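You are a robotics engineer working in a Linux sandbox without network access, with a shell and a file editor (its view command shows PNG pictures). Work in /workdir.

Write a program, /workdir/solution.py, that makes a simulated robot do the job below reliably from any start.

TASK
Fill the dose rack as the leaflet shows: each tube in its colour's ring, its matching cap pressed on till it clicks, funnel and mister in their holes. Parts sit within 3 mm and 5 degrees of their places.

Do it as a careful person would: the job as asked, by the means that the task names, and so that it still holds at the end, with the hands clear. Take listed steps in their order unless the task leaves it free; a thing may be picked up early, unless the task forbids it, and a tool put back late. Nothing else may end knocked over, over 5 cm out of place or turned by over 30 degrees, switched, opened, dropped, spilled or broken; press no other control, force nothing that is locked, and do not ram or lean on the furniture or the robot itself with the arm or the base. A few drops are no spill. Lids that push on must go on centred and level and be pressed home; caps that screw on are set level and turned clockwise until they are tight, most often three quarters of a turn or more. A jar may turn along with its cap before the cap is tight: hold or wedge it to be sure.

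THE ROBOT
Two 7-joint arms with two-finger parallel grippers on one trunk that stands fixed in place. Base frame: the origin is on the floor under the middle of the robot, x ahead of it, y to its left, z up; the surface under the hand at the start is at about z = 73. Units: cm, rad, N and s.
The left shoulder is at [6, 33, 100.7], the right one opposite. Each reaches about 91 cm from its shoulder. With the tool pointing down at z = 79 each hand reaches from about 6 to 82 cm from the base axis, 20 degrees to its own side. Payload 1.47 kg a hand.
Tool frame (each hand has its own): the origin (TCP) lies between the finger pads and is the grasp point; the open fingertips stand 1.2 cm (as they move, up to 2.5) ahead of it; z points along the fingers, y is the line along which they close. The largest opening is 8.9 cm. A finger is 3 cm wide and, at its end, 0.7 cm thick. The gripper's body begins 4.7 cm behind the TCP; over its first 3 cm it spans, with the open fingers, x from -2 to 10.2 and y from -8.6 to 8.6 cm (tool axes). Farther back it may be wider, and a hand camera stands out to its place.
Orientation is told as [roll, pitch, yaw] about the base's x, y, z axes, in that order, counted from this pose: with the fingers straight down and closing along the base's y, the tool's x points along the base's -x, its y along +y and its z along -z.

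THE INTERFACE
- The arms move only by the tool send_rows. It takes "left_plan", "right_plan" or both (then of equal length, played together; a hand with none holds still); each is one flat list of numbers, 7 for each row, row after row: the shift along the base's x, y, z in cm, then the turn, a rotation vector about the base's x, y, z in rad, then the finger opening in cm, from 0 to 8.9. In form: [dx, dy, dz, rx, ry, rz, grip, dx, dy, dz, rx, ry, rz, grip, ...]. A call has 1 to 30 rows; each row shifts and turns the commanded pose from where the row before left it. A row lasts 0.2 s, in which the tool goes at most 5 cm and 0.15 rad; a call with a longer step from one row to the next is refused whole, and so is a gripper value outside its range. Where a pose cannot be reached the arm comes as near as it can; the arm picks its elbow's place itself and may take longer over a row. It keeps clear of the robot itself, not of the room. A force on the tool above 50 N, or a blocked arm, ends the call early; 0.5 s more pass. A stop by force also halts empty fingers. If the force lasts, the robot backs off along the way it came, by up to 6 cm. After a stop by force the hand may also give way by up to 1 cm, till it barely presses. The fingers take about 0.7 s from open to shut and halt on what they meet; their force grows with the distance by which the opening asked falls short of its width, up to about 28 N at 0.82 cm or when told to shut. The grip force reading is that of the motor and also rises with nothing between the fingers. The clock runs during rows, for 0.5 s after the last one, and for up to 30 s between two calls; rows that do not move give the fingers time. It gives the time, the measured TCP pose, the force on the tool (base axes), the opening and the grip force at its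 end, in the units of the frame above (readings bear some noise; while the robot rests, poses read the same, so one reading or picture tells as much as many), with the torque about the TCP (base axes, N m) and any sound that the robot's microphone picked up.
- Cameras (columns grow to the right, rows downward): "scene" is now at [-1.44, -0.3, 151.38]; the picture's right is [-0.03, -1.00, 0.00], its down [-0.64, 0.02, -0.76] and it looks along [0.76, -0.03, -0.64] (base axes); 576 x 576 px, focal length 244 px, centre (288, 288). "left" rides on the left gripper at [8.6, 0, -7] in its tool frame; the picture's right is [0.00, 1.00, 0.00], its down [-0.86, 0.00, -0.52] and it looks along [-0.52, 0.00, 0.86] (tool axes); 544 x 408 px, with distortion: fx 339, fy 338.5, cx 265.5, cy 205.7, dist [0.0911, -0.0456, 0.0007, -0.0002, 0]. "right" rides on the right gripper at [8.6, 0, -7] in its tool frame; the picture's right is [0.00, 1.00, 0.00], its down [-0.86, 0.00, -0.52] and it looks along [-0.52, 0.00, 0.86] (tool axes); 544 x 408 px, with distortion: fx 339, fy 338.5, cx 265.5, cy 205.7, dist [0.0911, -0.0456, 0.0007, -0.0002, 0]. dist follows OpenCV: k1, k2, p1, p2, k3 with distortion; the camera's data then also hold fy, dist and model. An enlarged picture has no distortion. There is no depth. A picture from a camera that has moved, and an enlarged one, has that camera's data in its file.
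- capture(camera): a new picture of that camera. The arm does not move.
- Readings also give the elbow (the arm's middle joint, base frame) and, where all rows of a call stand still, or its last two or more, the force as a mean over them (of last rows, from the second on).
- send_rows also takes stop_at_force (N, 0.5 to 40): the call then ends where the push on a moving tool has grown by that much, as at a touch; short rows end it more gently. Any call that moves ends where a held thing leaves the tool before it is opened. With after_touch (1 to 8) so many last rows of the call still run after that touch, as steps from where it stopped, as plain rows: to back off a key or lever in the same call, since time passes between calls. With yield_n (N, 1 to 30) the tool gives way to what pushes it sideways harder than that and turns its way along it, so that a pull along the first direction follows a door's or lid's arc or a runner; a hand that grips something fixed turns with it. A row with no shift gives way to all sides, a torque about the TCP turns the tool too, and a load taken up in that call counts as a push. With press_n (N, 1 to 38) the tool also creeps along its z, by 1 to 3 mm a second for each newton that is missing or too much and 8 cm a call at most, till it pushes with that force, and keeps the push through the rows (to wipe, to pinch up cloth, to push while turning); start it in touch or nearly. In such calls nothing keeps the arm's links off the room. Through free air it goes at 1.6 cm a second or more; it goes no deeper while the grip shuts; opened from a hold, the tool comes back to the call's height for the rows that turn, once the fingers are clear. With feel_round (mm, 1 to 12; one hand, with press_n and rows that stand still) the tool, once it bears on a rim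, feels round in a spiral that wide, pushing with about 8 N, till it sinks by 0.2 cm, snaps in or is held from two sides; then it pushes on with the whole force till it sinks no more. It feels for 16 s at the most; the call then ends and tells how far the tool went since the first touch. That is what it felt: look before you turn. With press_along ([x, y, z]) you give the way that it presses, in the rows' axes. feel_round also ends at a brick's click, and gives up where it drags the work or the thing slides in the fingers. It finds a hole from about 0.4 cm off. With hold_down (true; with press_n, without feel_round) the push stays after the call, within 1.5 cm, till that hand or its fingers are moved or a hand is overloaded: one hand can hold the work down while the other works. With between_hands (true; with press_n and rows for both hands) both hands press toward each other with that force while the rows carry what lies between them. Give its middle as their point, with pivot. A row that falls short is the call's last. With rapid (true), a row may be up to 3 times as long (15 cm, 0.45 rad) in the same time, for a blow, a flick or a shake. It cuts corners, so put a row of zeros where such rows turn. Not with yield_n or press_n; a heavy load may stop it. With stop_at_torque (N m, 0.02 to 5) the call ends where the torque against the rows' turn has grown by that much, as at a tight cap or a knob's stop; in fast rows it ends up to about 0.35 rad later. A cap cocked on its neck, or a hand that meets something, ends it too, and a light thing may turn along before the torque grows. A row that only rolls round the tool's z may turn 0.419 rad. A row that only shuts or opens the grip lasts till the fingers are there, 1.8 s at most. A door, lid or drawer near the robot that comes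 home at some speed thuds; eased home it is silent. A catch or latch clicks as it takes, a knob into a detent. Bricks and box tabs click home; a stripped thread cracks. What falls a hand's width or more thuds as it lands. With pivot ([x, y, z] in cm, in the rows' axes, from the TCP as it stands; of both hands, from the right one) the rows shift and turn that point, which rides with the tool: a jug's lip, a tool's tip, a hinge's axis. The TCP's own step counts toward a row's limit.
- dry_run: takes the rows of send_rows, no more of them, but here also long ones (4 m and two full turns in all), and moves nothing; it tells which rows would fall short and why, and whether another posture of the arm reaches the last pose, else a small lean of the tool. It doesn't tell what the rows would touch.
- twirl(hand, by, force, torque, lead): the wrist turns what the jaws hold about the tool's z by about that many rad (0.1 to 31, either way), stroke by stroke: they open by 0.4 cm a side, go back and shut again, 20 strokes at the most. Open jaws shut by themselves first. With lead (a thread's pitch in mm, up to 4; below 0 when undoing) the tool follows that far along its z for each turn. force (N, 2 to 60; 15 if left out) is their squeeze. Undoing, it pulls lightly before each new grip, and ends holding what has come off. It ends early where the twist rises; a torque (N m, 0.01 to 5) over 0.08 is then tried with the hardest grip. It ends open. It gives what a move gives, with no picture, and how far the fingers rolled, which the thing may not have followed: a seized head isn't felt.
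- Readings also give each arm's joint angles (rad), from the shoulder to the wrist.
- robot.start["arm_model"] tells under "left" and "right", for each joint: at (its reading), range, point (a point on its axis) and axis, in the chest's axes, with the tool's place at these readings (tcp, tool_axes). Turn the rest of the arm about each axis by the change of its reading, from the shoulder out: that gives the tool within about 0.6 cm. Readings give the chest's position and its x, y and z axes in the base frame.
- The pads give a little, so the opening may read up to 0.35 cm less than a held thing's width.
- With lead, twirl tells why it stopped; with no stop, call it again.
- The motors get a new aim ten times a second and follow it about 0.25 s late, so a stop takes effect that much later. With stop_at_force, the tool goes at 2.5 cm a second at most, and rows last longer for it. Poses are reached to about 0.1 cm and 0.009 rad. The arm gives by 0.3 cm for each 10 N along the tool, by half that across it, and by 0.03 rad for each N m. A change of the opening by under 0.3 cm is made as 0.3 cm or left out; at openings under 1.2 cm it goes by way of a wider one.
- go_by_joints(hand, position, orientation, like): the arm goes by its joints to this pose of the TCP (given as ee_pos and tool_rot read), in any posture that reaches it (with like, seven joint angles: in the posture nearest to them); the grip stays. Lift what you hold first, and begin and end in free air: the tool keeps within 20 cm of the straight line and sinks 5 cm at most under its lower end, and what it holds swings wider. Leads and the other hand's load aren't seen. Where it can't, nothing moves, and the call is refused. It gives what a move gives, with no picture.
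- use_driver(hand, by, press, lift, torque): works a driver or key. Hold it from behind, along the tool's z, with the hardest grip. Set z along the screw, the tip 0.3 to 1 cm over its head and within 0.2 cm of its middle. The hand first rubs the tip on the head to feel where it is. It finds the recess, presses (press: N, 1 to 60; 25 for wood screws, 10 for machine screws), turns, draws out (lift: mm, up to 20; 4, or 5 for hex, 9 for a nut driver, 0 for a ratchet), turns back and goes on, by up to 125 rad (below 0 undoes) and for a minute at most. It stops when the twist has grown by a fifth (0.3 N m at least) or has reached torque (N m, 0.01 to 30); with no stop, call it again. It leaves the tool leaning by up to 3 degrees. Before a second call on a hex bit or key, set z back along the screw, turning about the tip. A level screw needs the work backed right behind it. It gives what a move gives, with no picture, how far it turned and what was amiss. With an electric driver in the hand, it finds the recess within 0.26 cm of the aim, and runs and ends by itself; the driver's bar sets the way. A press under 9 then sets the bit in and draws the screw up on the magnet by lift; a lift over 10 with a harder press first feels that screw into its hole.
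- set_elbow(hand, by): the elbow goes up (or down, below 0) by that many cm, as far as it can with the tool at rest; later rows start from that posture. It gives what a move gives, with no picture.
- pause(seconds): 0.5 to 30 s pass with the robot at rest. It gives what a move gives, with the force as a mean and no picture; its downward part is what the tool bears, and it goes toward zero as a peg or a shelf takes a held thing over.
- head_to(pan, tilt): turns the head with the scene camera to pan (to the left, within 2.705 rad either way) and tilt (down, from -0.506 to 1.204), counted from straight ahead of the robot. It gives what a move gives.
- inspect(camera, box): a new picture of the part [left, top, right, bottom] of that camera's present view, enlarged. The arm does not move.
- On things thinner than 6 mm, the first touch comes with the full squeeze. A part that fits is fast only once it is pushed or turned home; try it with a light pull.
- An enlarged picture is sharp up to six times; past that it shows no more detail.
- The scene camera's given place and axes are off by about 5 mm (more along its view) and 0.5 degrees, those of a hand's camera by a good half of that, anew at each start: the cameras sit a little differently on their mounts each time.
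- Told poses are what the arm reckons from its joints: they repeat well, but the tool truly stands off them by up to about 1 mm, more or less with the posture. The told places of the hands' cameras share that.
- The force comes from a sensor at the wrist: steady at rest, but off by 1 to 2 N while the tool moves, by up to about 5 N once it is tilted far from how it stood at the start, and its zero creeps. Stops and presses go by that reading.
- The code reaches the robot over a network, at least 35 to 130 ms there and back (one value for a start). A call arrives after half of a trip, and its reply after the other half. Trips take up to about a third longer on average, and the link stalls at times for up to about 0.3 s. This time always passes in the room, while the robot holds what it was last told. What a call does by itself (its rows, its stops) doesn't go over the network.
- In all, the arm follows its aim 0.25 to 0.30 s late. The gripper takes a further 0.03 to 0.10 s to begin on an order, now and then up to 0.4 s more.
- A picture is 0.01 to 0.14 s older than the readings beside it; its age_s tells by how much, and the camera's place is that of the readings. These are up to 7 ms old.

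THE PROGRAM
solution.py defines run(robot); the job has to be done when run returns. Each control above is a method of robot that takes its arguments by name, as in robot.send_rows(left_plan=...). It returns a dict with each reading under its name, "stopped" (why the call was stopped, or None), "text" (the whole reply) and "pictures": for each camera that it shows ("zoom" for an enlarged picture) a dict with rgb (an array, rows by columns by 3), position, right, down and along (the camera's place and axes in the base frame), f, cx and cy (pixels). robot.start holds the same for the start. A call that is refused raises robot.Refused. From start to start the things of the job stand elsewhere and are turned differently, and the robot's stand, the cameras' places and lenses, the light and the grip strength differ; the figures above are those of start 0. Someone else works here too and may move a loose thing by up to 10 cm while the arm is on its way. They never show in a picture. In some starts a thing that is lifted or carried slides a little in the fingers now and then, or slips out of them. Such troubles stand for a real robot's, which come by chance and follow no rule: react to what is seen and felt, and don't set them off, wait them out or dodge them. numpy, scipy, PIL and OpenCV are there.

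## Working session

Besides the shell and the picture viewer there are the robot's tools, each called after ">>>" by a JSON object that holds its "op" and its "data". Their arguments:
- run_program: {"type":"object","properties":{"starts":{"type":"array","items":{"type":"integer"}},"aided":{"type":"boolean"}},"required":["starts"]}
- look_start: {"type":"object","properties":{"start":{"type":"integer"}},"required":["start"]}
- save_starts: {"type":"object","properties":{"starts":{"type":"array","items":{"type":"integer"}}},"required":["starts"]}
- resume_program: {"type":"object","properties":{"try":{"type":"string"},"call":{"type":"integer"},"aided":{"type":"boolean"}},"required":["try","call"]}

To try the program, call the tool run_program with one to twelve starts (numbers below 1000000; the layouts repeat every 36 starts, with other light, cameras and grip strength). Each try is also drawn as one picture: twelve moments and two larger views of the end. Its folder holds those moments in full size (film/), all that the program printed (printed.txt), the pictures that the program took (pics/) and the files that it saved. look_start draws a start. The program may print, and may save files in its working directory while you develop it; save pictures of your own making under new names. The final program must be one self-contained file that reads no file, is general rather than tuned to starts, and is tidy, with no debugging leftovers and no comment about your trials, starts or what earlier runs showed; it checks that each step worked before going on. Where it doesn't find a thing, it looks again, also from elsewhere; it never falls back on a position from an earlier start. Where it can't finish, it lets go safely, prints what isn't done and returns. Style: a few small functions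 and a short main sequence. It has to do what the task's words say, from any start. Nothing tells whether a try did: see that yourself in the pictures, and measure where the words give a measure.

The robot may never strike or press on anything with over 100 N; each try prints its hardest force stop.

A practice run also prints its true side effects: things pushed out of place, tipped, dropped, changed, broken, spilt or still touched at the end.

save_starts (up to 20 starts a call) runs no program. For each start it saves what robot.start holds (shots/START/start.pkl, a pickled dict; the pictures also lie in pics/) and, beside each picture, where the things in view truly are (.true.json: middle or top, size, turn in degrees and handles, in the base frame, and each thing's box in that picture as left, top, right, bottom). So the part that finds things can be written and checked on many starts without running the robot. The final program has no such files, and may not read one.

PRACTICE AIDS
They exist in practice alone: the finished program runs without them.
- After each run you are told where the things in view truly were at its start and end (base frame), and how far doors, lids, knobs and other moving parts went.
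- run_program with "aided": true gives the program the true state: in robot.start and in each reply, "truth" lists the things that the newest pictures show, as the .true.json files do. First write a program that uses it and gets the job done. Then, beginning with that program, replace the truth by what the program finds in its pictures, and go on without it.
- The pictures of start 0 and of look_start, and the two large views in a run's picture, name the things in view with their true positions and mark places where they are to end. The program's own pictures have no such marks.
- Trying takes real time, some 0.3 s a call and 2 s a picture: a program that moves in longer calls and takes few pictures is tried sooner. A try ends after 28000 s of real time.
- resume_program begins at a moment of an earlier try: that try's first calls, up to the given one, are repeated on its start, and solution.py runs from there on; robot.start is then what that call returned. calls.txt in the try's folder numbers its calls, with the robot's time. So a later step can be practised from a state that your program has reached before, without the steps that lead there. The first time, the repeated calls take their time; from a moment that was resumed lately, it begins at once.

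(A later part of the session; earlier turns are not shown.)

>>> {"op": "run_program", "data": {"starts": [41,43,48,49,52,53,54,55,56,57,63,64]}}

```text
start 41: the program ran to its end; ended at 6 s after 6 calls; force stops 0; side effects: none; picture: runs/008_start41/film.png
truly, at the start (base frame, cm): walnut dose rack middle [56.5, 2.5, 75.7], turned -90.0 degrees; red dose tube middle [71.1, -17.1, 78.2], turned 126.0 degrees; yellow dose tube middle [70.4, -2.1, 78.2], turned 170.0 degrees; blue dose tube middle [82.4, -23.1, 74.8], turned -2.0 degrees; pink dose tube middle [72.1, 11.6, 78.2], turned 141.0 degrees; green dose tube middle [65.0, 48.4, 77.2], turned -171.0 degrees; purple dose tube middle [81.6, -17.5, 74.8], turned 86.0 degrees; orange dose tube middle [72.2, -9.8, 78.2], turned -72.0 degrees; white dose tube middle [63.2, 35.0, 78.2], turned -136.0 degrees; bean funnel middle [66.0, -37.7, 76.8], turned 60.0 degrees; bean mister middle [63.6, 42.5, 77.8], turned -37.0 degrees; red tube cap middle [46.3, 36.0, 75.0], turned 158.0 degrees; yellow tube cap middle [39.9, -17.5, 74.0], turned 113.0 degrees; blue tube cap middle [52.5, 37.4, 75.0], turned -93.0 degrees; pink tube cap middle [54.3, -35.3, 75.0], turned 50.0 degrees; green tube cap middle [46.9, -18.7, 75.0], turned -84.0 degrees
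truly, at the end (base frame, cm): walnut dose rack middle [56.5, 2.5, 75.7], turned -90.0 degrees; red dose tube middle [71.1, -17.1, 78.2], turned 126.0 degrees; yellow dose tube middle [70.4, -2.1, 78.2], turned 170.0 degrees; blue dose tube middle [82.4, -23.1, 74.8], turned -2.0 degrees; pink dose tube middle [72.1, 11.6, 78.2], turned 141.0 degrees; green dose tube middle [65.0, 48.4, 77.2], turned -171.0 degrees; purple dose tube middle [81.6, -17.5, 74.8], turned 86.0 degrees; orange dose tube middle [72.2, -9.8, 78.2], turned -72.0 degrees; white dose tube middle [63.2, 35.0, 78.2], turned -136.0 degrees; bean funnel middle [66.0, -37.7, 76.8], turned 60.0 degrees; bean mister middle [63.6, 42.5, 77.8], turned -37.0 degrees; red tube cap middle [46.3, 36.0, 75.0], turned 158.0 degrees; yellow tube cap middle [39.9, -17.5, 74.0], turned 113.0 degrees; blue tube cap middle [52.5, 37.4, 75.0], turned -93.0 degrees; pink tube cap middle [54.3, -35.3, 75.0], turned 50.0 degrees; green tube cap middle [46.9, -18.7, 75.0], turned -84.0 degrees

start 43: the program ran to its end; ended at 7 s after 6 calls; force stops 0; side effects: none; picture: runs/008_start43/film.png
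truly, at the start (base frame, cm): walnut dose rack middle [56.5, 6.7, 75.4], turned -172.0 degrees; red dose tube middle [66.9, -13.4, 78.2], turned -126.0 degrees; yellow dose tube middle [74.7, 19.3, 78.2], turned -111.0 degrees; blue dose tube middle [58.0, -8.4, 78.2], turned -50.0 degrees; pink dose tube middle [65.7, 18.7, 78.2], turned 67.0 degrees; green dose tube middle [81.5, 37.5, 74.8], turned 93.0 degrees; purple dose tube middle [76.2, -18.5, 78.2], turned 28.0 degrees; orange dose tube middle [67.4, -25.2, 78.2], turned -121.0 degrees; white dose tube middle [70.5, 51.2, 74.8], turned 179.0 degrees; bean funnel middle [65.3, -38.9, 76.8], turned -118.0 degrees; bean mister middle [70.2, 29.5, 77.8], turned 126.0 degrees; red tube cap middle [49.6, 35.4, 75.0], turned -92.0 degrees; yellow tube cap middle [45.4, -20.3, 75.0], turned -31.0 degrees; blue tube cap middle [56.1, 40.8, 75.0], turned 75.0 degrees; pink tube cap middle [42.5, -28.4, 74.0], turned 98.0 degrees; green tube cap middle [49.2, -27.8, 75.0], turned 93.0 degrees
truly, at the end (base frame, cm): walnut dose rack middle [56.5, 6.7, 75.4], turned -172.0 degrees; red dose tube middle [66.9, -13.4, 78.2], turned -126.0 degrees; yellow dose tube middle [74.7, 19.3, 78.2], turned -111.0 degrees; blue dose tube middle [58.0, -8.4, 78.2], turned -50.0 degrees; pink dose tube middle [65.7, 18.7, 78.2], turned 67.0 degrees; green dose tube middle [81.5, 37.5, 74.8], turned 93.0 degrees; purple dose tube middle [76.2, -18.5, 78.2], turned 28.0 degrees; orange dose tube middle [67.4, -25.2, 78.2], turned -121.0 degrees; white dose tube middle [70.5, 51.2, 74.8], turned 179.0 degrees; bean funnel middle [65.3, -38.9, 76.8], turned -118.0 degrees; bean mister middle [70.2, 29.5, 77.8], turned 126.0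 degrees; red tube cap middle [49.6, 35.4, 75.0], turned -92.0 degrees; yellow tube cap middle [45.4, -20.3, 75.0], turned -31.0 degrees; blue tube cap middle [56.1, 40.8, 75.0], turned 75.0 degrees; pink tube cap middle [42.5, -28.4, 74.0], turned 98.0 degrees; green tube cap middle [49.2, -27.8, 75.0], turned 93.0 degrees

start 48: the program ran to its end; ended at 9 s after 6 calls; force stops 0; side effects: none; picture: runs/008_start48/film.png
truly, at the start (base frame, cm): walnut dose rack middle [56.5, -2.5, 75.7], turned -90.0 degrees; red dose tube middle [70.2, -14.2, 78.2], turned 64.0 degrees; yellow dose tube middle [72.9, 8.6, 78.2], turned 149.0 degrees; blue dose tube middle [71.2, -29.2, 78.2], turned -103.0 degrees; pink dose tube middle [66.8, 12.6, 78.2], turned 29.0 degrees; green dose tube middle [72.6, 22.9, 78.2], turned -21.0 degrees; purple dose tube middle [75.4, -23.0, 78.2], turned -161.0 degrees; orange dose tube middle [60.8, -29.5, 78.2], turned 151.0 degrees; white dose tube middle [64.5, 44.7, 74.8], turned -3.0 degrees; bean funnel middle [62.5, -43.1, 76.8], turned -176.0 degrees; bean mister middle [68.1, 32.5, 77.8], turned -171.0 degrees; red tube cap middle [41.1, 18.3, 74.0], turned 36.0 degrees; yellow tube cap middle [53.8, -35.5, 75.0], turned 84.0 degrees; blue tube cap middle [45.7, 29.3, 75.0], turned -71.0 degrees; pink tube cap middle [47.4, -33.7, 75.0], turned 153.0 degrees; green tube cap middle [40.3, -36.1, 74.0], turned -130.0 degrees
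truly, at the end (base frame, cm): walnut dose rack middle [56.5, -2.5, 75.7], turned -90.0 degrees; red dose tube middle [70.2, -14.2, 78.2], turned 64.0 degrees; yellow dose tube middle [72.9, 8.6, 78.2], turned 149.0 degrees; blue dose tube middle [71.2, -29.2, 78.2], turned -103.0 degrees; pink dose tube middle [66.8, 12.6, 78.2], turned 29.0 degrees; green dose tube middle [72.6, 22.9, 78.2], turned -21.0 degrees; purple dose tube middle [75.4, -23.0, 78.2], turned -161.0 degrees; orange dose tube middle [60.8, -29.5, 78.2], turned 151.0 degrees; white dose tube middle [64.5, 44.7, 74.8], turned -3.0 degrees; bean funnel middle [62.5, -43.1, 76.8], turned -176.0 degrees; bean mister middle [68.1, 32.5, 77.8], turned -171.0 degrees; red tube cap middle [41.1, 18.3, 74.0], turned 36.0 degrees; yellow tube cap middle [53.8, -35.5, 75.0], turned 84.0 degrees; blue tube cap middle [45.7, 29.3, 75.0], turned -71.0 degrees; pink tube cap middle [47.4, -33.7, 75.0], turned 153.0 degrees; green tube cap middle [40.3, -36.1, 74.0], turned -130.0 degrees

start 49: the program ran to its end; ended at 9 s after 6 calls; force stops 0; side effects: none; picture: runs/008_start49/film.png
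truly, at the start (base frame, cm): walnut dose rack middle [61.5, -7.5, 75.7], turned -90.0 degrees; red dose tube middle [80.2, -35.9, 78.2], turned 128.0 degrees; yellow dose tube middle [71.0, -14.5, 78.2], turned 4.0 degrees; blue dose tube middle [76.8, -27.5, 78.2], turned 152.0 degrees; pink dose tube middle [67.4, 14.7, 78.2], turned 44.0 degrees; green dose tube middle [85.4, 24.3, 77.2], turned 121.0 degrees; purple dose tube middle [76.4, -20.4, 78.2], turned -2.0 degrees; orange dose tube middle [87.7, -27.0, 74.8], turned 91.0 degrees; white dose tube middle [71.6, 26.0, 78.2], turned 127.0 degrees; bean funnel middle [72.4, -46.4, 76.8], turned 142.0 degrees; bean mister middle [78.0, 25.5, 77.8], turned 99.0 degrees; red tube cap middle [57.2, 31.2, 75.0], turned -65.0 degrees; yellow tube cap middle [51.9, -30.4, 75.0], turned -40.0 degrees; blue tube cap middle [48.7, 28.6, 74.5], turned 134.0 degrees; pink tube cap middle [60.7, -27.5, 75.0], turned 140.0 degrees; green tube cap middle [47.9, -41.7, 74.0], turned -8.0 degrees
truly, at the end (base frame, cm): walnut dose rack middle [61.5, -7.5, 75.7], turned -90.0 degrees; red dose tube middle [80.2, -35.9, 78.2], turned 128.0 degrees; yellow dose tube middle [71.0, -14.5, 78.2], turned 4.0 degrees; blue dose tube middle [76.8, -27.5, 78.2], turned 152.0 degrees; pink dose tube middle [67.4, 14.7, 78.2], turned 44.0 degrees; green dose tube middle [85.4, 24.3, 77.2], turned 121.0 degrees; purple dose tube middle [76.4, -20.4, 78.2], turned -2.0 degrees; orange dose tube middle [87.7, -27.0, 74.8], turned 91.0 degrees; white dose tube middle [71.6, 26.0, 78.2], turned 127.0 degrees; bean funnel middle [72.4, -46.4, 76.8], turned 142.0 degrees; bean mister middle [78.0, 25.5, 77.8], turned 99.0 degrees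; red tube cap middle [57.2, 31.2, 75.0], turned -65.0 degrees; yellow tube cap middle [51.9, -30.4, 75.0], turned -40.0 degrees; blue tube cap middle [48.7, 28.6, 74.5], turned 134.0 degrees; pink tube cap middle [60.7, -27.5, 75.0], turned 140.0 degrees; green tube cap middle [47.9, -41.7, 74.0], turned -8.0 degrees

start 52: the program ran to its end; ended at 9 s after 6 calls; force stops 0; side effects: none; picture: runs/008_start52/film.png
truly, at the start (base frame, cm): walnut dose rack middle [56.5, 2.5, 75.7], turned -90.0 degrees; red dose tube middle [61.8, -25.7, 78.2], turned -179.0 degrees; yellow dose tube middle [71.3, 4.8, 78.2], turned -132.0 degrees; blue dose tube middle [72.5, -26.5, 78.2], turned -90.0 degrees; pink dose tube middle [69.4, 13.1, 78.2], turned -55.0 degrees; green dose tube middle [64.7, 50.5, 74.8], turned 2.0 degrees; purple dose tube middle [70.5, -9.1, 78.2], turned 61.0 degrees; orange dose tube middle [68.9, -21.1, 78.2], turned 116.0 degrees; white dose tube middle [74.3, 39.1, 78.2], turned 64.0 degrees; bean funnel middle [68.8, -38.7, 76.8], turned 128.0 degrees; bean mister middle [68.2, 38.1, 77.8], turned -122.0 degrees; red tube cap middle [45.1, 30.6, 75.0], turned 10.0 degrees; yellow tube cap middle [49.2, -19.0, 75.0], turned -90.0 degrees; blue tube cap middle [51.2, 43.4, 75.0], turned 114.0 degrees; pink tube cap middle [53.4, -25.1, 75.0], turned 56.0 degrees; green tube cap middle [42.6, -31.2, 74.0], turned -158.0 degrees
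truly, at the end (base frame, cm): walnut dose rack middle [56.5, 2.5, 75.7], turned -90.0 degrees; red dose tube middle [61.8, -25.7, 78.2], turned -179.0 degrees; yellow dose tube middle [71.3, 4.8, 78.2], turned -132.0 degrees; blue dose tube middle [72.5, -26.5, 78.2], turned -90.0 degrees; pink dose tube middle [69.4, 13.1, 78.2], turned -55.0 degrees; green dose tube middle [64.7, 50.5, 74.8], turned 2.0 degrees; purple dose tube middle [70.5, -9.1, 78.2], turned 61.0 degrees; orange dose tube middle [68.9, -21.1, 78.2], turned 116.0 degrees; white dose tube middle [74.3, 39.1, 78.2], turned 64.0 degrees; bean funnel middle [68.8, -38.7, 76.8], turned 128.0 degrees; bean mister middle [68.2, 38.1, 77.8], turned -122.0 degrees; red tube cap middle [45.1, 30.6, 75.0], turned 10.0 degrees; yellow tube cap middle [49.2, -19.0, 75.0], turned -90.0 degrees; blue tube cap middle [51.2, 43.4, 75.0], turned 114.0 degrees; pink tube cap middle [53.4, -25.1, 75.0], turned 56.0 degrees; green tube cap middle [42.6, -31.2, 74.0], turned -158.0 degrees

start 53: the program ran to its end; ended at 10 s after 6 calls; force stops 0; side effects: none; picture: runs/008_start53/film.png
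truly, at the start (base frame, cm): walnut dose rack middle [56.1, -3.7, 75.7], turned 133.0 degrees; red dose tube middle [78.8, -16.5, 78.2], turned -4.0 degrees; yellow dose tube middle [79.1, 14.8, 78.2], turned 149.0 degrees; blue dose tube middle [71.0, -30.0, 78.2], turned -81.0 degrees; pink dose tube middle [69.1, 15.6, 78.2], turned 53.0 degrees; green dose tube middle [77.3, 31.0, 78.2], turned -148.0 degrees; purple dose tube middle [75.8, -24.2, 78.2], turned 52.0 degrees; orange dose tube middle [70.0, -24.0, 78.2], turned -90.0 degrees; white dose tube middle [69.7, 30.0, 78.2], turned 32.0 degrees; bean funnel middle [75.7, -38.6, 76.8], turned -164.0 degrees; bean mister middle [74.9, 39.3, 77.8], turned 87.0 degrees; red tube cap middle [48.4, 25.8, 74.1], turned -32.0 degrees; yellow tube cap middle [49.0, -39.1, 74.6], turned -151.0 degrees; blue tube cap middle [48.4, 17.8, 74.4], turned -108.0 degrees; pink tube cap middle [60.1, -40.9, 75.0], turned 167.0 degrees; green tube cap middle [46.0, -22.7, 74.0], turned -168.0 degrees
truly, at the end (base frame, cm): walnut dose rack middle [56.1, -3.7, 75.7], turned 133.0 degrees; red dose tube middle [78.8, -16.5, 78.2], turned -4.0 degrees; yellow dose tube middle [79.1, 14.8, 78.2], turned 149.0 degrees; blue dose tube middle [71.0, -30.0, 78.2], turned -81.0 degrees; pink dose tube middle [69.1, 15.6, 78.2], turned 53.0 degrees; green dose tube middle [77.3, 31.0, 78.2], turned -148.0 degrees; purple dose tube middle [75.8, -24.2, 78.2], turned 52.0 degrees; orange dose tube middle [70.0, -24.0, 78.2], turned -90.0 degrees; white dose tube middle [69.7, 30.0, 78.2], turned 32.0 degrees; bean funnel middle [75.7, -38.6, 76.8], turned -164.0 degrees; bean mister middle [74.9, 39.3, 77.8], turned 87.0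 degrees; red tube cap middle [48.4, 25.8, 74.1], turned -32.0 degrees; yellow tube cap middle [49.0, -39.1, 74.6], turned -151.0 degrees; blue tube cap middle [48.4, 17.8, 74.4], turned -108.0 degrees; pink tube cap middle [60.1, -40.9, 75.0], turned 167.0 degrees; green tube cap middle [46.0, -22.7, 74.0], turned -168.0 degrees

start 54: the program ran to its end; ended at 9 s after 6 calls; force stops 0; side effects: none; picture: runs/008_start54/film.png
truly, at the start (base frame, cm): walnut dose rack middle [56.5, -7.5, 75.7], turned -90.0 degrees; red dose tube middle [74.5, -23.2, 78.2], turned 13.0 degrees; yellow dose tube middle [74.0, -16.2, 78.2], turned -146.0 degrees; blue dose tube middle [64.0, -34.9, 78.2], turned -75.0 degrees; pink dose tube middle [70.1, -6.7, 78.2], turned 143.0 degrees; green dose tube middle [82.3, 27.8, 74.8], turned -91.0 degrees; purple dose tube middle [76.2, -30.5, 78.2], turned -156.0 degrees; orange dose tube middle [67.5, -26.3, 78.2], turned -1.0 degrees; white dose tube middle [66.3, 39.5, 74.8], turned -178.0 degrees; bean funnel middle [61.8, -52.7, 75.1], turned 42.0 degrees; bean mister middle [61.4, 37.6, 76.8], turned -114.0 degrees; red tube cap middle [52.1, 23.0, 75.0], turned -115.0 degrees; yellow tube cap middle [55.3, -40.8, 75.0], turned 179.0 degrees; blue tube cap middle [43.7, 27.7, 74.5], turned -157.0 degrees; pink tube cap middle [42.4, -31.3, 74.0], turned -93.0 degrees; green tube cap middle [46.7, -39.6, 75.0], turned -8.0 degrees
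truly, at the end (base frame, cm): walnut dose rack middle [56.5, -7.5, 75.7], turned -90.0 degrees; red dose tube middle [74.5, -23.2, 78.2], turned 13.0 degrees; yellow dose tube middle [74.0, -16.2, 78.2], turned -146.0 degrees; blue dose tube middle [64.0, -34.9, 78.2], turned -75.0 degrees; pink dose tube middle [70.1, -6.7, 78.2], turned 143.0 degrees; green dose tube middle [82.3, 27.8, 74.8], turned -91.0 degrees; purple dose tube middle [76.2, -30.5, 78.2], turned -156.0 degrees; orange dose tube middle [67.5, -26.3, 78.2], turned -1.0 degrees; white dose tube middle [66.3, 39.5, 74.8], turned -178.0 degrees; bean funnel middle [61.8, -52.7, 75.1], turned 42.0 degrees; bean mister middle [61.4, 37.6, 76.8], turned -114.0 degrees; red tube cap middle [52.1, 23.0, 75.0], turned -115.0 degrees; yellow tube cap middle [55.3, -40.8, 75.0], turned 179.0 degrees; blue tube cap middle [43.7, 27.7, 74.5], turned -157.0 degrees; pink tube cap middle [42.4, -31.3, 74.0], turned -93.0 degrees; green tube cap middle [46.7, -39.6, 75.0], turned -8.0 degrees

start 55: the program ran to its end; ended at 9 s after 6 calls; force stops 0; side effects: none; picture: runs/008_start55/film.png
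truly, at the start (base frame, cm): walnut dose rack middle [52.7, 1.1, 75.4], turned 28.0 degrees; red dose tube middle [62.6, -26.3, 78.2], turned -74.0 degrees; yellow dose tube middle [68.4, 23.7, 78.2], turned 163.0 degrees; blue dose tube middle [74.5, -10.5, 78.2], turned -51.0 degrees; pink dose tube middle [73.0, 5.5, 78.2], turned 144.0 degrees; green dose tube middle [76.4, 40.1, 78.2], turned 142.0 degrees; purple dose tube middle [74.4, -24.9, 78.2], turned -144.0 degrees; orange dose tube middle [66.0, -21.0, 78.2], turned -2.0 degrees; white dose tube middle [65.8, 50.3, 74.8], turned -178.0 degrees; bean funnel middle [74.8, -37.0, 76.8], turned 53.0 degrees; bean mister middle [78.2, 34.0, 76.8], turned -116.0 degrees; red tube cap middle [52.8, 37.7, 75.0], turned -10.0 degrees; yellow tube cap middle [49.2, -19.0, 75.0], turned -90.0 degrees; blue tube cap middle [51.9, 26.8, 75.0], turned 125.0 degrees; pink tube cap middle [55.4, -23.7, 75.0], turned 147.0 degrees; green tube cap middle [44.0, -32.8, 74.6], turned 151.0 degrees
truly, at the end (base frame, cm): walnut dose rack middle [52.7, 1.1, 75.4], turned 28.0 degrees; red dose tube middle [62.6, -26.3, 78.2], turned -74.0 degrees; yellow dose tube middle [68.4, 23.7, 78.2], turned 163.0 degrees; blue dose tube middle [74.5, -10.5, 78.2], turned -51.0 degrees; pink dose tube middle [73.0, 5.5, 78.2], turned 144.0 degrees; green dose tube middle [76.4, 40.1, 78.2], turned 142.0 degrees; purple dose tube middle [74.4, -24.9, 78.2], turned -144.0 degrees; orange dose tube middle [66.0, -21.0, 78.2], turned -2.0 degrees; white dose tube middle [65.8, 50.3, 74.8], turned -178.0 degrees; bean funnel middle [74.8, -37.0, 76.8], turned 53.0 degrees; bean mister middle [78.2, 34.0, 76.8], turned -116.0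 degrees; red tube cap middle [52.8, 37.7, 75.0], turned -10.0 degrees; yellow tube cap middle [49.2, -19.0, 75.0], turned -90.0 degrees; blue tube cap middle [51.9, 26.8, 75.0], turned 125.0 degrees; pink tube cap middle [55.4, -23.7, 75.0], turned 147.0 degrees; green tube cap middle [44.0, -32.8, 74.6], turned 151.0 degrees

start 56: the program ran to its end; ended at 9 s after 6 calls; force stops 0; side effects: none; picture: runs/008_start56/film.png
truly, at the start (base frame, cm): walnut dose rack middle [56.5, 2.5, 75.7], turned -90.0 degrees; red dose tube middle [82.4, -15.5, 74.8], turned 0.0 degrees; yellow dose tube middle [65.8, 23.4, 78.2], turned -109.0 degrees; blue dose tube middle [82.1, -22.3, 74.8], turned 0.0 degrees; pink dose tube middle [70.3, 10.5, 78.2], turned -114.0 degrees; green dose tube middle [73.0, 28.2, 78.2], turned 58.0 degrees; purple dose tube middle [70.2, -13.3, 78.2], turned -148.0 degrees; orange dose tube middle [67.4, -20.5, 78.2], turned 60.0 degrees; white dose tube middle [70.2, 37.2, 78.2], turned -177.0 degrees; bean funnel middle [64.3, -38.8, 76.8], turned -165.0 degrees; bean mister middle [80.8, 34.1, 74.1], turned -90.0 degrees; red tube cap middle [48.8, 41.7, 75.0], turned -167.0 degrees; yellow tube cap middle [42.1, -27.9, 74.0], turned -88.0 degrees; blue tube cap middle [40.5, 19.8, 74.0], turned 147.0 degrees; pink tube cap middle [56.9, -25.3, 75.0], turned 66.0 degrees; green tube cap middle [48.5, -36.5, 75.0], turned 67.0 degrees
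truly, at the end (base frame, cm): walnut dose rack middle [56.5, 2.5, 75.7], turned -90.0 degrees; red dose tube middle [82.4, -15.5, 74.8], turned 0.0 degrees; yellow dose tube middle [65.8, 23.4, 78.2], turned -109.0 degrees; blue dose tube middle [82.1, -22.3, 74.8], turned 0.0 degrees; pink dose tube middle [70.3, 10.5, 78.2], turned -114.0 degrees; green dose tube middle [73.0, 28.2, 78.2], turned 58.0 degrees; purple dose tube middle [70.2, -13.3, 78.2], turned -148.0 degrees; orange dose tube middle [67.4, -20.5, 78.2], turned 60.0 degrees; white dose tube middle [70.2, 37.2, 78.2], turned -177.0 degrees; bean funnel middle [64.3, -38.8, 76.8], turned -165.0 degrees; bean mister middle [80.8, 34.1, 74.1], turned -90.0 degrees; red tube cap middle [48.8, 41.7, 75.0], turned -167.0 degrees; yellow tube cap middle [42.1, -27.9, 74.0], turned -88.0 degrees; blue tube cap middle [40.5, 19.8, 74.0], turned 147.0 degrees; pink tube cap middle [56.9, -25.3, 75.0], turned 66.0 degrees; green tube cap middle [48.5, -36.5, 75.0], turned 67.0 degrees

start 57: the program ran to its end; ended at 9 s after 6 calls; force stops 0; side effects: none; picture: runs/008_start57/film.png
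truly, at the start (base frame, cm): walnut dose rack middle [50.1, -14.1, 75.3], turned 4.0 degrees; red dose tube middle [70.0, -41.2, 78.2], turned -85.0 degrees; yellow dose tube middle [70.4, 3.1, 78.2], turned -31.0 degrees; blue dose tube middle [71.9, -26.5, 78.2], turned -41.0 degrees; pink dose tube middle [63.2, 11.9, 78.2], turned -49.0 degrees; green dose tube middle [59.6, 20.4, 78.2], turned 155.0 degrees; purple dose tube middle [83.4, -40.5, 74.8], turned 88.0 degrees; orange dose tube middle [62.4, -40.5, 78.2], turned -42.0 degrees; white dose tube middle [71.4, 22.4, 78.2], turned -116.0 degrees; bean funnel middle [70.9, -52.7, 76.8], turned -117.0 degrees; bean mister middle [66.9, 33.5, 74.1], turned -177.0 degrees; red tube cap middle [52.9, 11.6, 75.0], turned 54.0 degrees; yellow tube cap middle [49.6, -50.6, 75.0], turned 152.0 degrees; blue tube cap middle [40.7, 13.9, 74.0], turned -41.0 degrees; pink tube cap middle [46.4, -43.0, 75.0], turned 77.0 degrees; green tube cap middle [56.7, -34.0, 75.0], turned -90.0 degrees
truly, at the end (base frame, cm): walnut dose rack middle [50.1, -14.1, 75.3], turned 4.0 degrees; red dose tube middle [70.0, -41.2, 78.2], turned -85.0 degrees; yellow dose tube middle [70.4, 3.1, 78.2], turned -31.0 degrees; blue dose tube middle [71.9, -26.5, 78.2], turned -41.0 degrees; pink dose tube middle [63.2, 11.9, 78.2], turned -49.0 degrees; green dose tube middle [59.6, 20.4, 78.2], turned 155.0 degrees; purple dose tube middle [83.4, -40.5, 74.8], turned 88.0 degrees; orange dose tube middle [62.4, -40.5, 78.2], turned -42.0 degrees; white dose tube middle [71.4, 22.4, 78.2], turned -116.0 degrees; bean funnel middle [70.9, -52.7, 76.8], turned -117.0 degrees; bean mister middle [66.9, 33.5, 74.1], turned -177.0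 degrees; red tube cap middle [52.9, 11.6, 75.0], turned 54.0 degrees; yellow tube cap middle [49.6, -50.6, 75.0], turned 152.0 degrees; blue tube cap middle [40.7, 13.9, 74.0], turned -41.0 degrees; pink tube cap middle [46.4, -43.0, 75.0], turned 77.0 degrees; green tube cap middle [56.7, -34.0, 75.0], turned -90.0 degrees

start 63: the program ran to its end; ended at 9 s after 6 calls; force stops 0; side effects: none; picture: runs/008_start63/film.png
truly, at the start (base frame, cm): walnut dose rack middle [56.7, 0.3, 75.7], turned -48.0 degrees; red dose tube middle [64.4, -21.1, 78.2], turned -89.0 degrees; yellow dose tube middle [73.5, 20.9, 78.2], turned -124.0 degrees; blue dose tube middle [74.0, -25.1, 78.2], turned -124.0 degrees; pink dose tube middle [78.3, 13.8, 78.2], turned 21.0 degrees; green dose tube middle [87.5, 36.2, 74.8], turned -87.0 degrees; purple dose tube middle [78.3, -8.9, 78.2], turned 16.0 degrees; orange dose tube middle [75.7, -16.9, 78.2], turned -3.0 degrees; white dose tube middle [72.0, 40.1, 78.2], turned -15.0 degrees; bean funnel middle [74.2, -42.4, 75.1], turned 23.0 degrees; red tube cap middle [54.4, 20.8, 75.0], turned 118.0 degrees; yellow tube cap middle [56.7, -35.1, 75.0], turned -85.0 degrees; blue tube cap middle [55.0, 43.6, 75.0], turned 147.0 degrees; pink tube cap middle [47.6, -31.4, 74.0], turned -77.0 degrees; green tube cap middle [55.9, -26.7, 75.0], turned -145.0 degrees; purple tube cap middle [46.8, 21.5, 74.0], turned -41.0 degrees
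truly, at the end (base frame, cm): walnut dose rack middle [56.7, 0.3, 75.7], turned -48.0 degrees; red dose tube middle [64.4, -21.1, 78.2], turned -89.0 degrees; yellow dose tube middle [73.5, 20.9, 78.2], turned -124.0 degrees; blue dose tube middle [74.0, -25.1, 78.2], turned -124.0 degrees; pink dose tube middle [78.3, 13.8, 78.2], turned 21.0 degrees; green dose tube middle [87.5, 36.2, 74.8], turned -87.0 degrees; purple dose tube middle [78.3, -8.9, 78.2], turned 16.0 degrees; orange dose tube middle [75.7, -16.9, 78.2], turned -3.0 degrees; white dose tube middle [72.0, 40.1, 78.2], turned -15.0 degrees; bean funnel middle [74.2, -42.4, 75.1], turned 23.0 degrees; red tube cap middle [54.4, 20.8, 75.0], turned 118.0 degrees; yellow tube cap middle [56.7, -35.1, 75.0], turned -85.0 degrees; blue tube cap middle [55.0, 43.6, 75.0], turned 147.0 degrees; pink tube cap middle [47.6, -31.4, 74.0], turned -77.0 degrees; green tube cap middle [55.9, -26.7, 75.0], turned -145.0 degrees; purple tube cap middle [46.8, 21.5, 74.0], turned -41.0 degrees

start 64: the program ran to its end; ended at 7 s after 6 calls; force stops 0; side effects: none; picture: runs/008_start64/film.png
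truly, at the start (base frame, cm): walnut dose rack middle [59.5, 0.8, 75.7], turned -83.0 degrees; red dose tube middle [70.4, -19.8, 78.2], turned -9.0 degrees; yellow dose tube middle [66.6, 29.9, 78.2], turned -147.0 degrees; blue dose tube middle [88.0, -19.7, 74.8], turned 92.0 degrees; pink dose tube middle [72.8, 6.1, 78.2], turned 176.0 degrees; green dose tube middle [66.2, 39.2, 78.2], turned 155.0 degrees; purple dose tube middle [87.3, -12.2, 74.8], turned -88.0 degrees; orange dose tube middle [72.8, -4.2, 78.2], turned -156.0 degrees; white dose tube middle [75.2, 46.6, 78.2], turned 118.0 degrees; bean funnel middle [69.4, -33.6, 76.8], turned 155.0 degrees; bean mister middle [68.9, 54.1, 74.1], turned -3.0 degrees; red tube cap middle [55.1, 28.8, 75.0], turned 79.0 degrees; yellow tube cap middle [48.0, -26.9, 74.0], turned -79.0 degrees; blue tube cap middle [53.9, 39.4, 75.0], turned -6.0 degrees; pink tube cap middle [58.6, -20.7, 75.0], turned 161.0 degrees; green tube cap middle [48.0, -20.3, 74.0], turned 105.0 degrees
truly, at the end (base frame, cm): walnut dose rack middle [59.5, 0.8, 75.7], turned -83.0 degrees; red dose tube middle [70.4, -19.8, 78.2], turned -9.0 degrees; yellow dose tube middle [66.6, 29.9, 78.2], turned -147.0 degrees; blue dose tube middle [88.0, -19.7, 74.8], turned 92.0 degrees; pink dose tube middle [72.8, 6.1, 78.2], turned 176.0 degrees; green dose tube middle [66.2, 39.2, 78.2], turned 155.0 degrees; purple dose tube middle [87.3, -12.2, 74.8], turned -88.0 degrees; orange dose tube middle [72.8, -4.2, 78.2], turned -156.0 degrees; white dose tube middle [75.2, 46.6, 78.2], turned 118.0 degrees; bean funnel middle [69.4, -33.6, 76.8], turned 155.0 degrees; bean mister middle [68.9, 54.1, 74.1], turned -3.0 degrees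; red tube cap middle [55.1, 28.8, 75.0], turned 79.0 degrees; yellow tube cap middle [48.0, -26.9, 74.0], turned -79.0 degrees; blue tube cap middle [53.9, 39.4, 75.0], turned -6.0 degrees; pink tube cap middle [58.6, -20.7, 75.0], turned 161.0 degrees; green tube cap middle [48.0, -20.3, 74.0], turned 105.0 degrees
```

```bash
cd /workdir
cat > dev/data.py <<'E'
import pickle,glob,json,numpy as np
def truth(s):
    T={}
    for c in ['scene','left','right']:
        for t in json.load(open(f'/workdir/shots/{s%36}/pics/000_{c}.true.json'))['things']:
            n=t['name'].replace(' dose','').replace('tube cap','cap').replace('bean ','').replace('walnut ','')
            T[n]=t
    return T
def surveys():
    out={}
    for f in sorted(glob.glob('/workdir/runs/00[78]_start*/survey.pkl')):
        s=int(f.split('start')[1].split('/')[0]); L,st=pickle.load(open(f,'rb'))
        if '/007' in f:
            if s in(40,41,42,43): continue
            p=dict(L[0]); p['rgb']=np.hstack([L[0]['rgb'][:,:494],L[1]['rgb'][:,:494],L[2]['rgb']])
        else:
            p=dict(L[0]); p['rgb']=np.hstack([l['rgb'] for l in L])
        out[s]=p
    return out
E
cat > /tmp/a.py <<'E'
import sys; sys.path.insert(0,'dev')
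from data import *
import cv2
S=surveys()
ims=[cv2.resize(S[s]['rgb'][:, :1728],(864,288),interpolation=cv2.INTER_AREA) for s in (41,43,48,49,53,54,55,56,63,64)]
cv2.imwrite('mine/m.png',np.vstack([np.hstack(ims[i:i+2]) for i in range(0,10,2)])[...,::-1])
E
python3 /tmp/a.py
```

```text
(no output)
```

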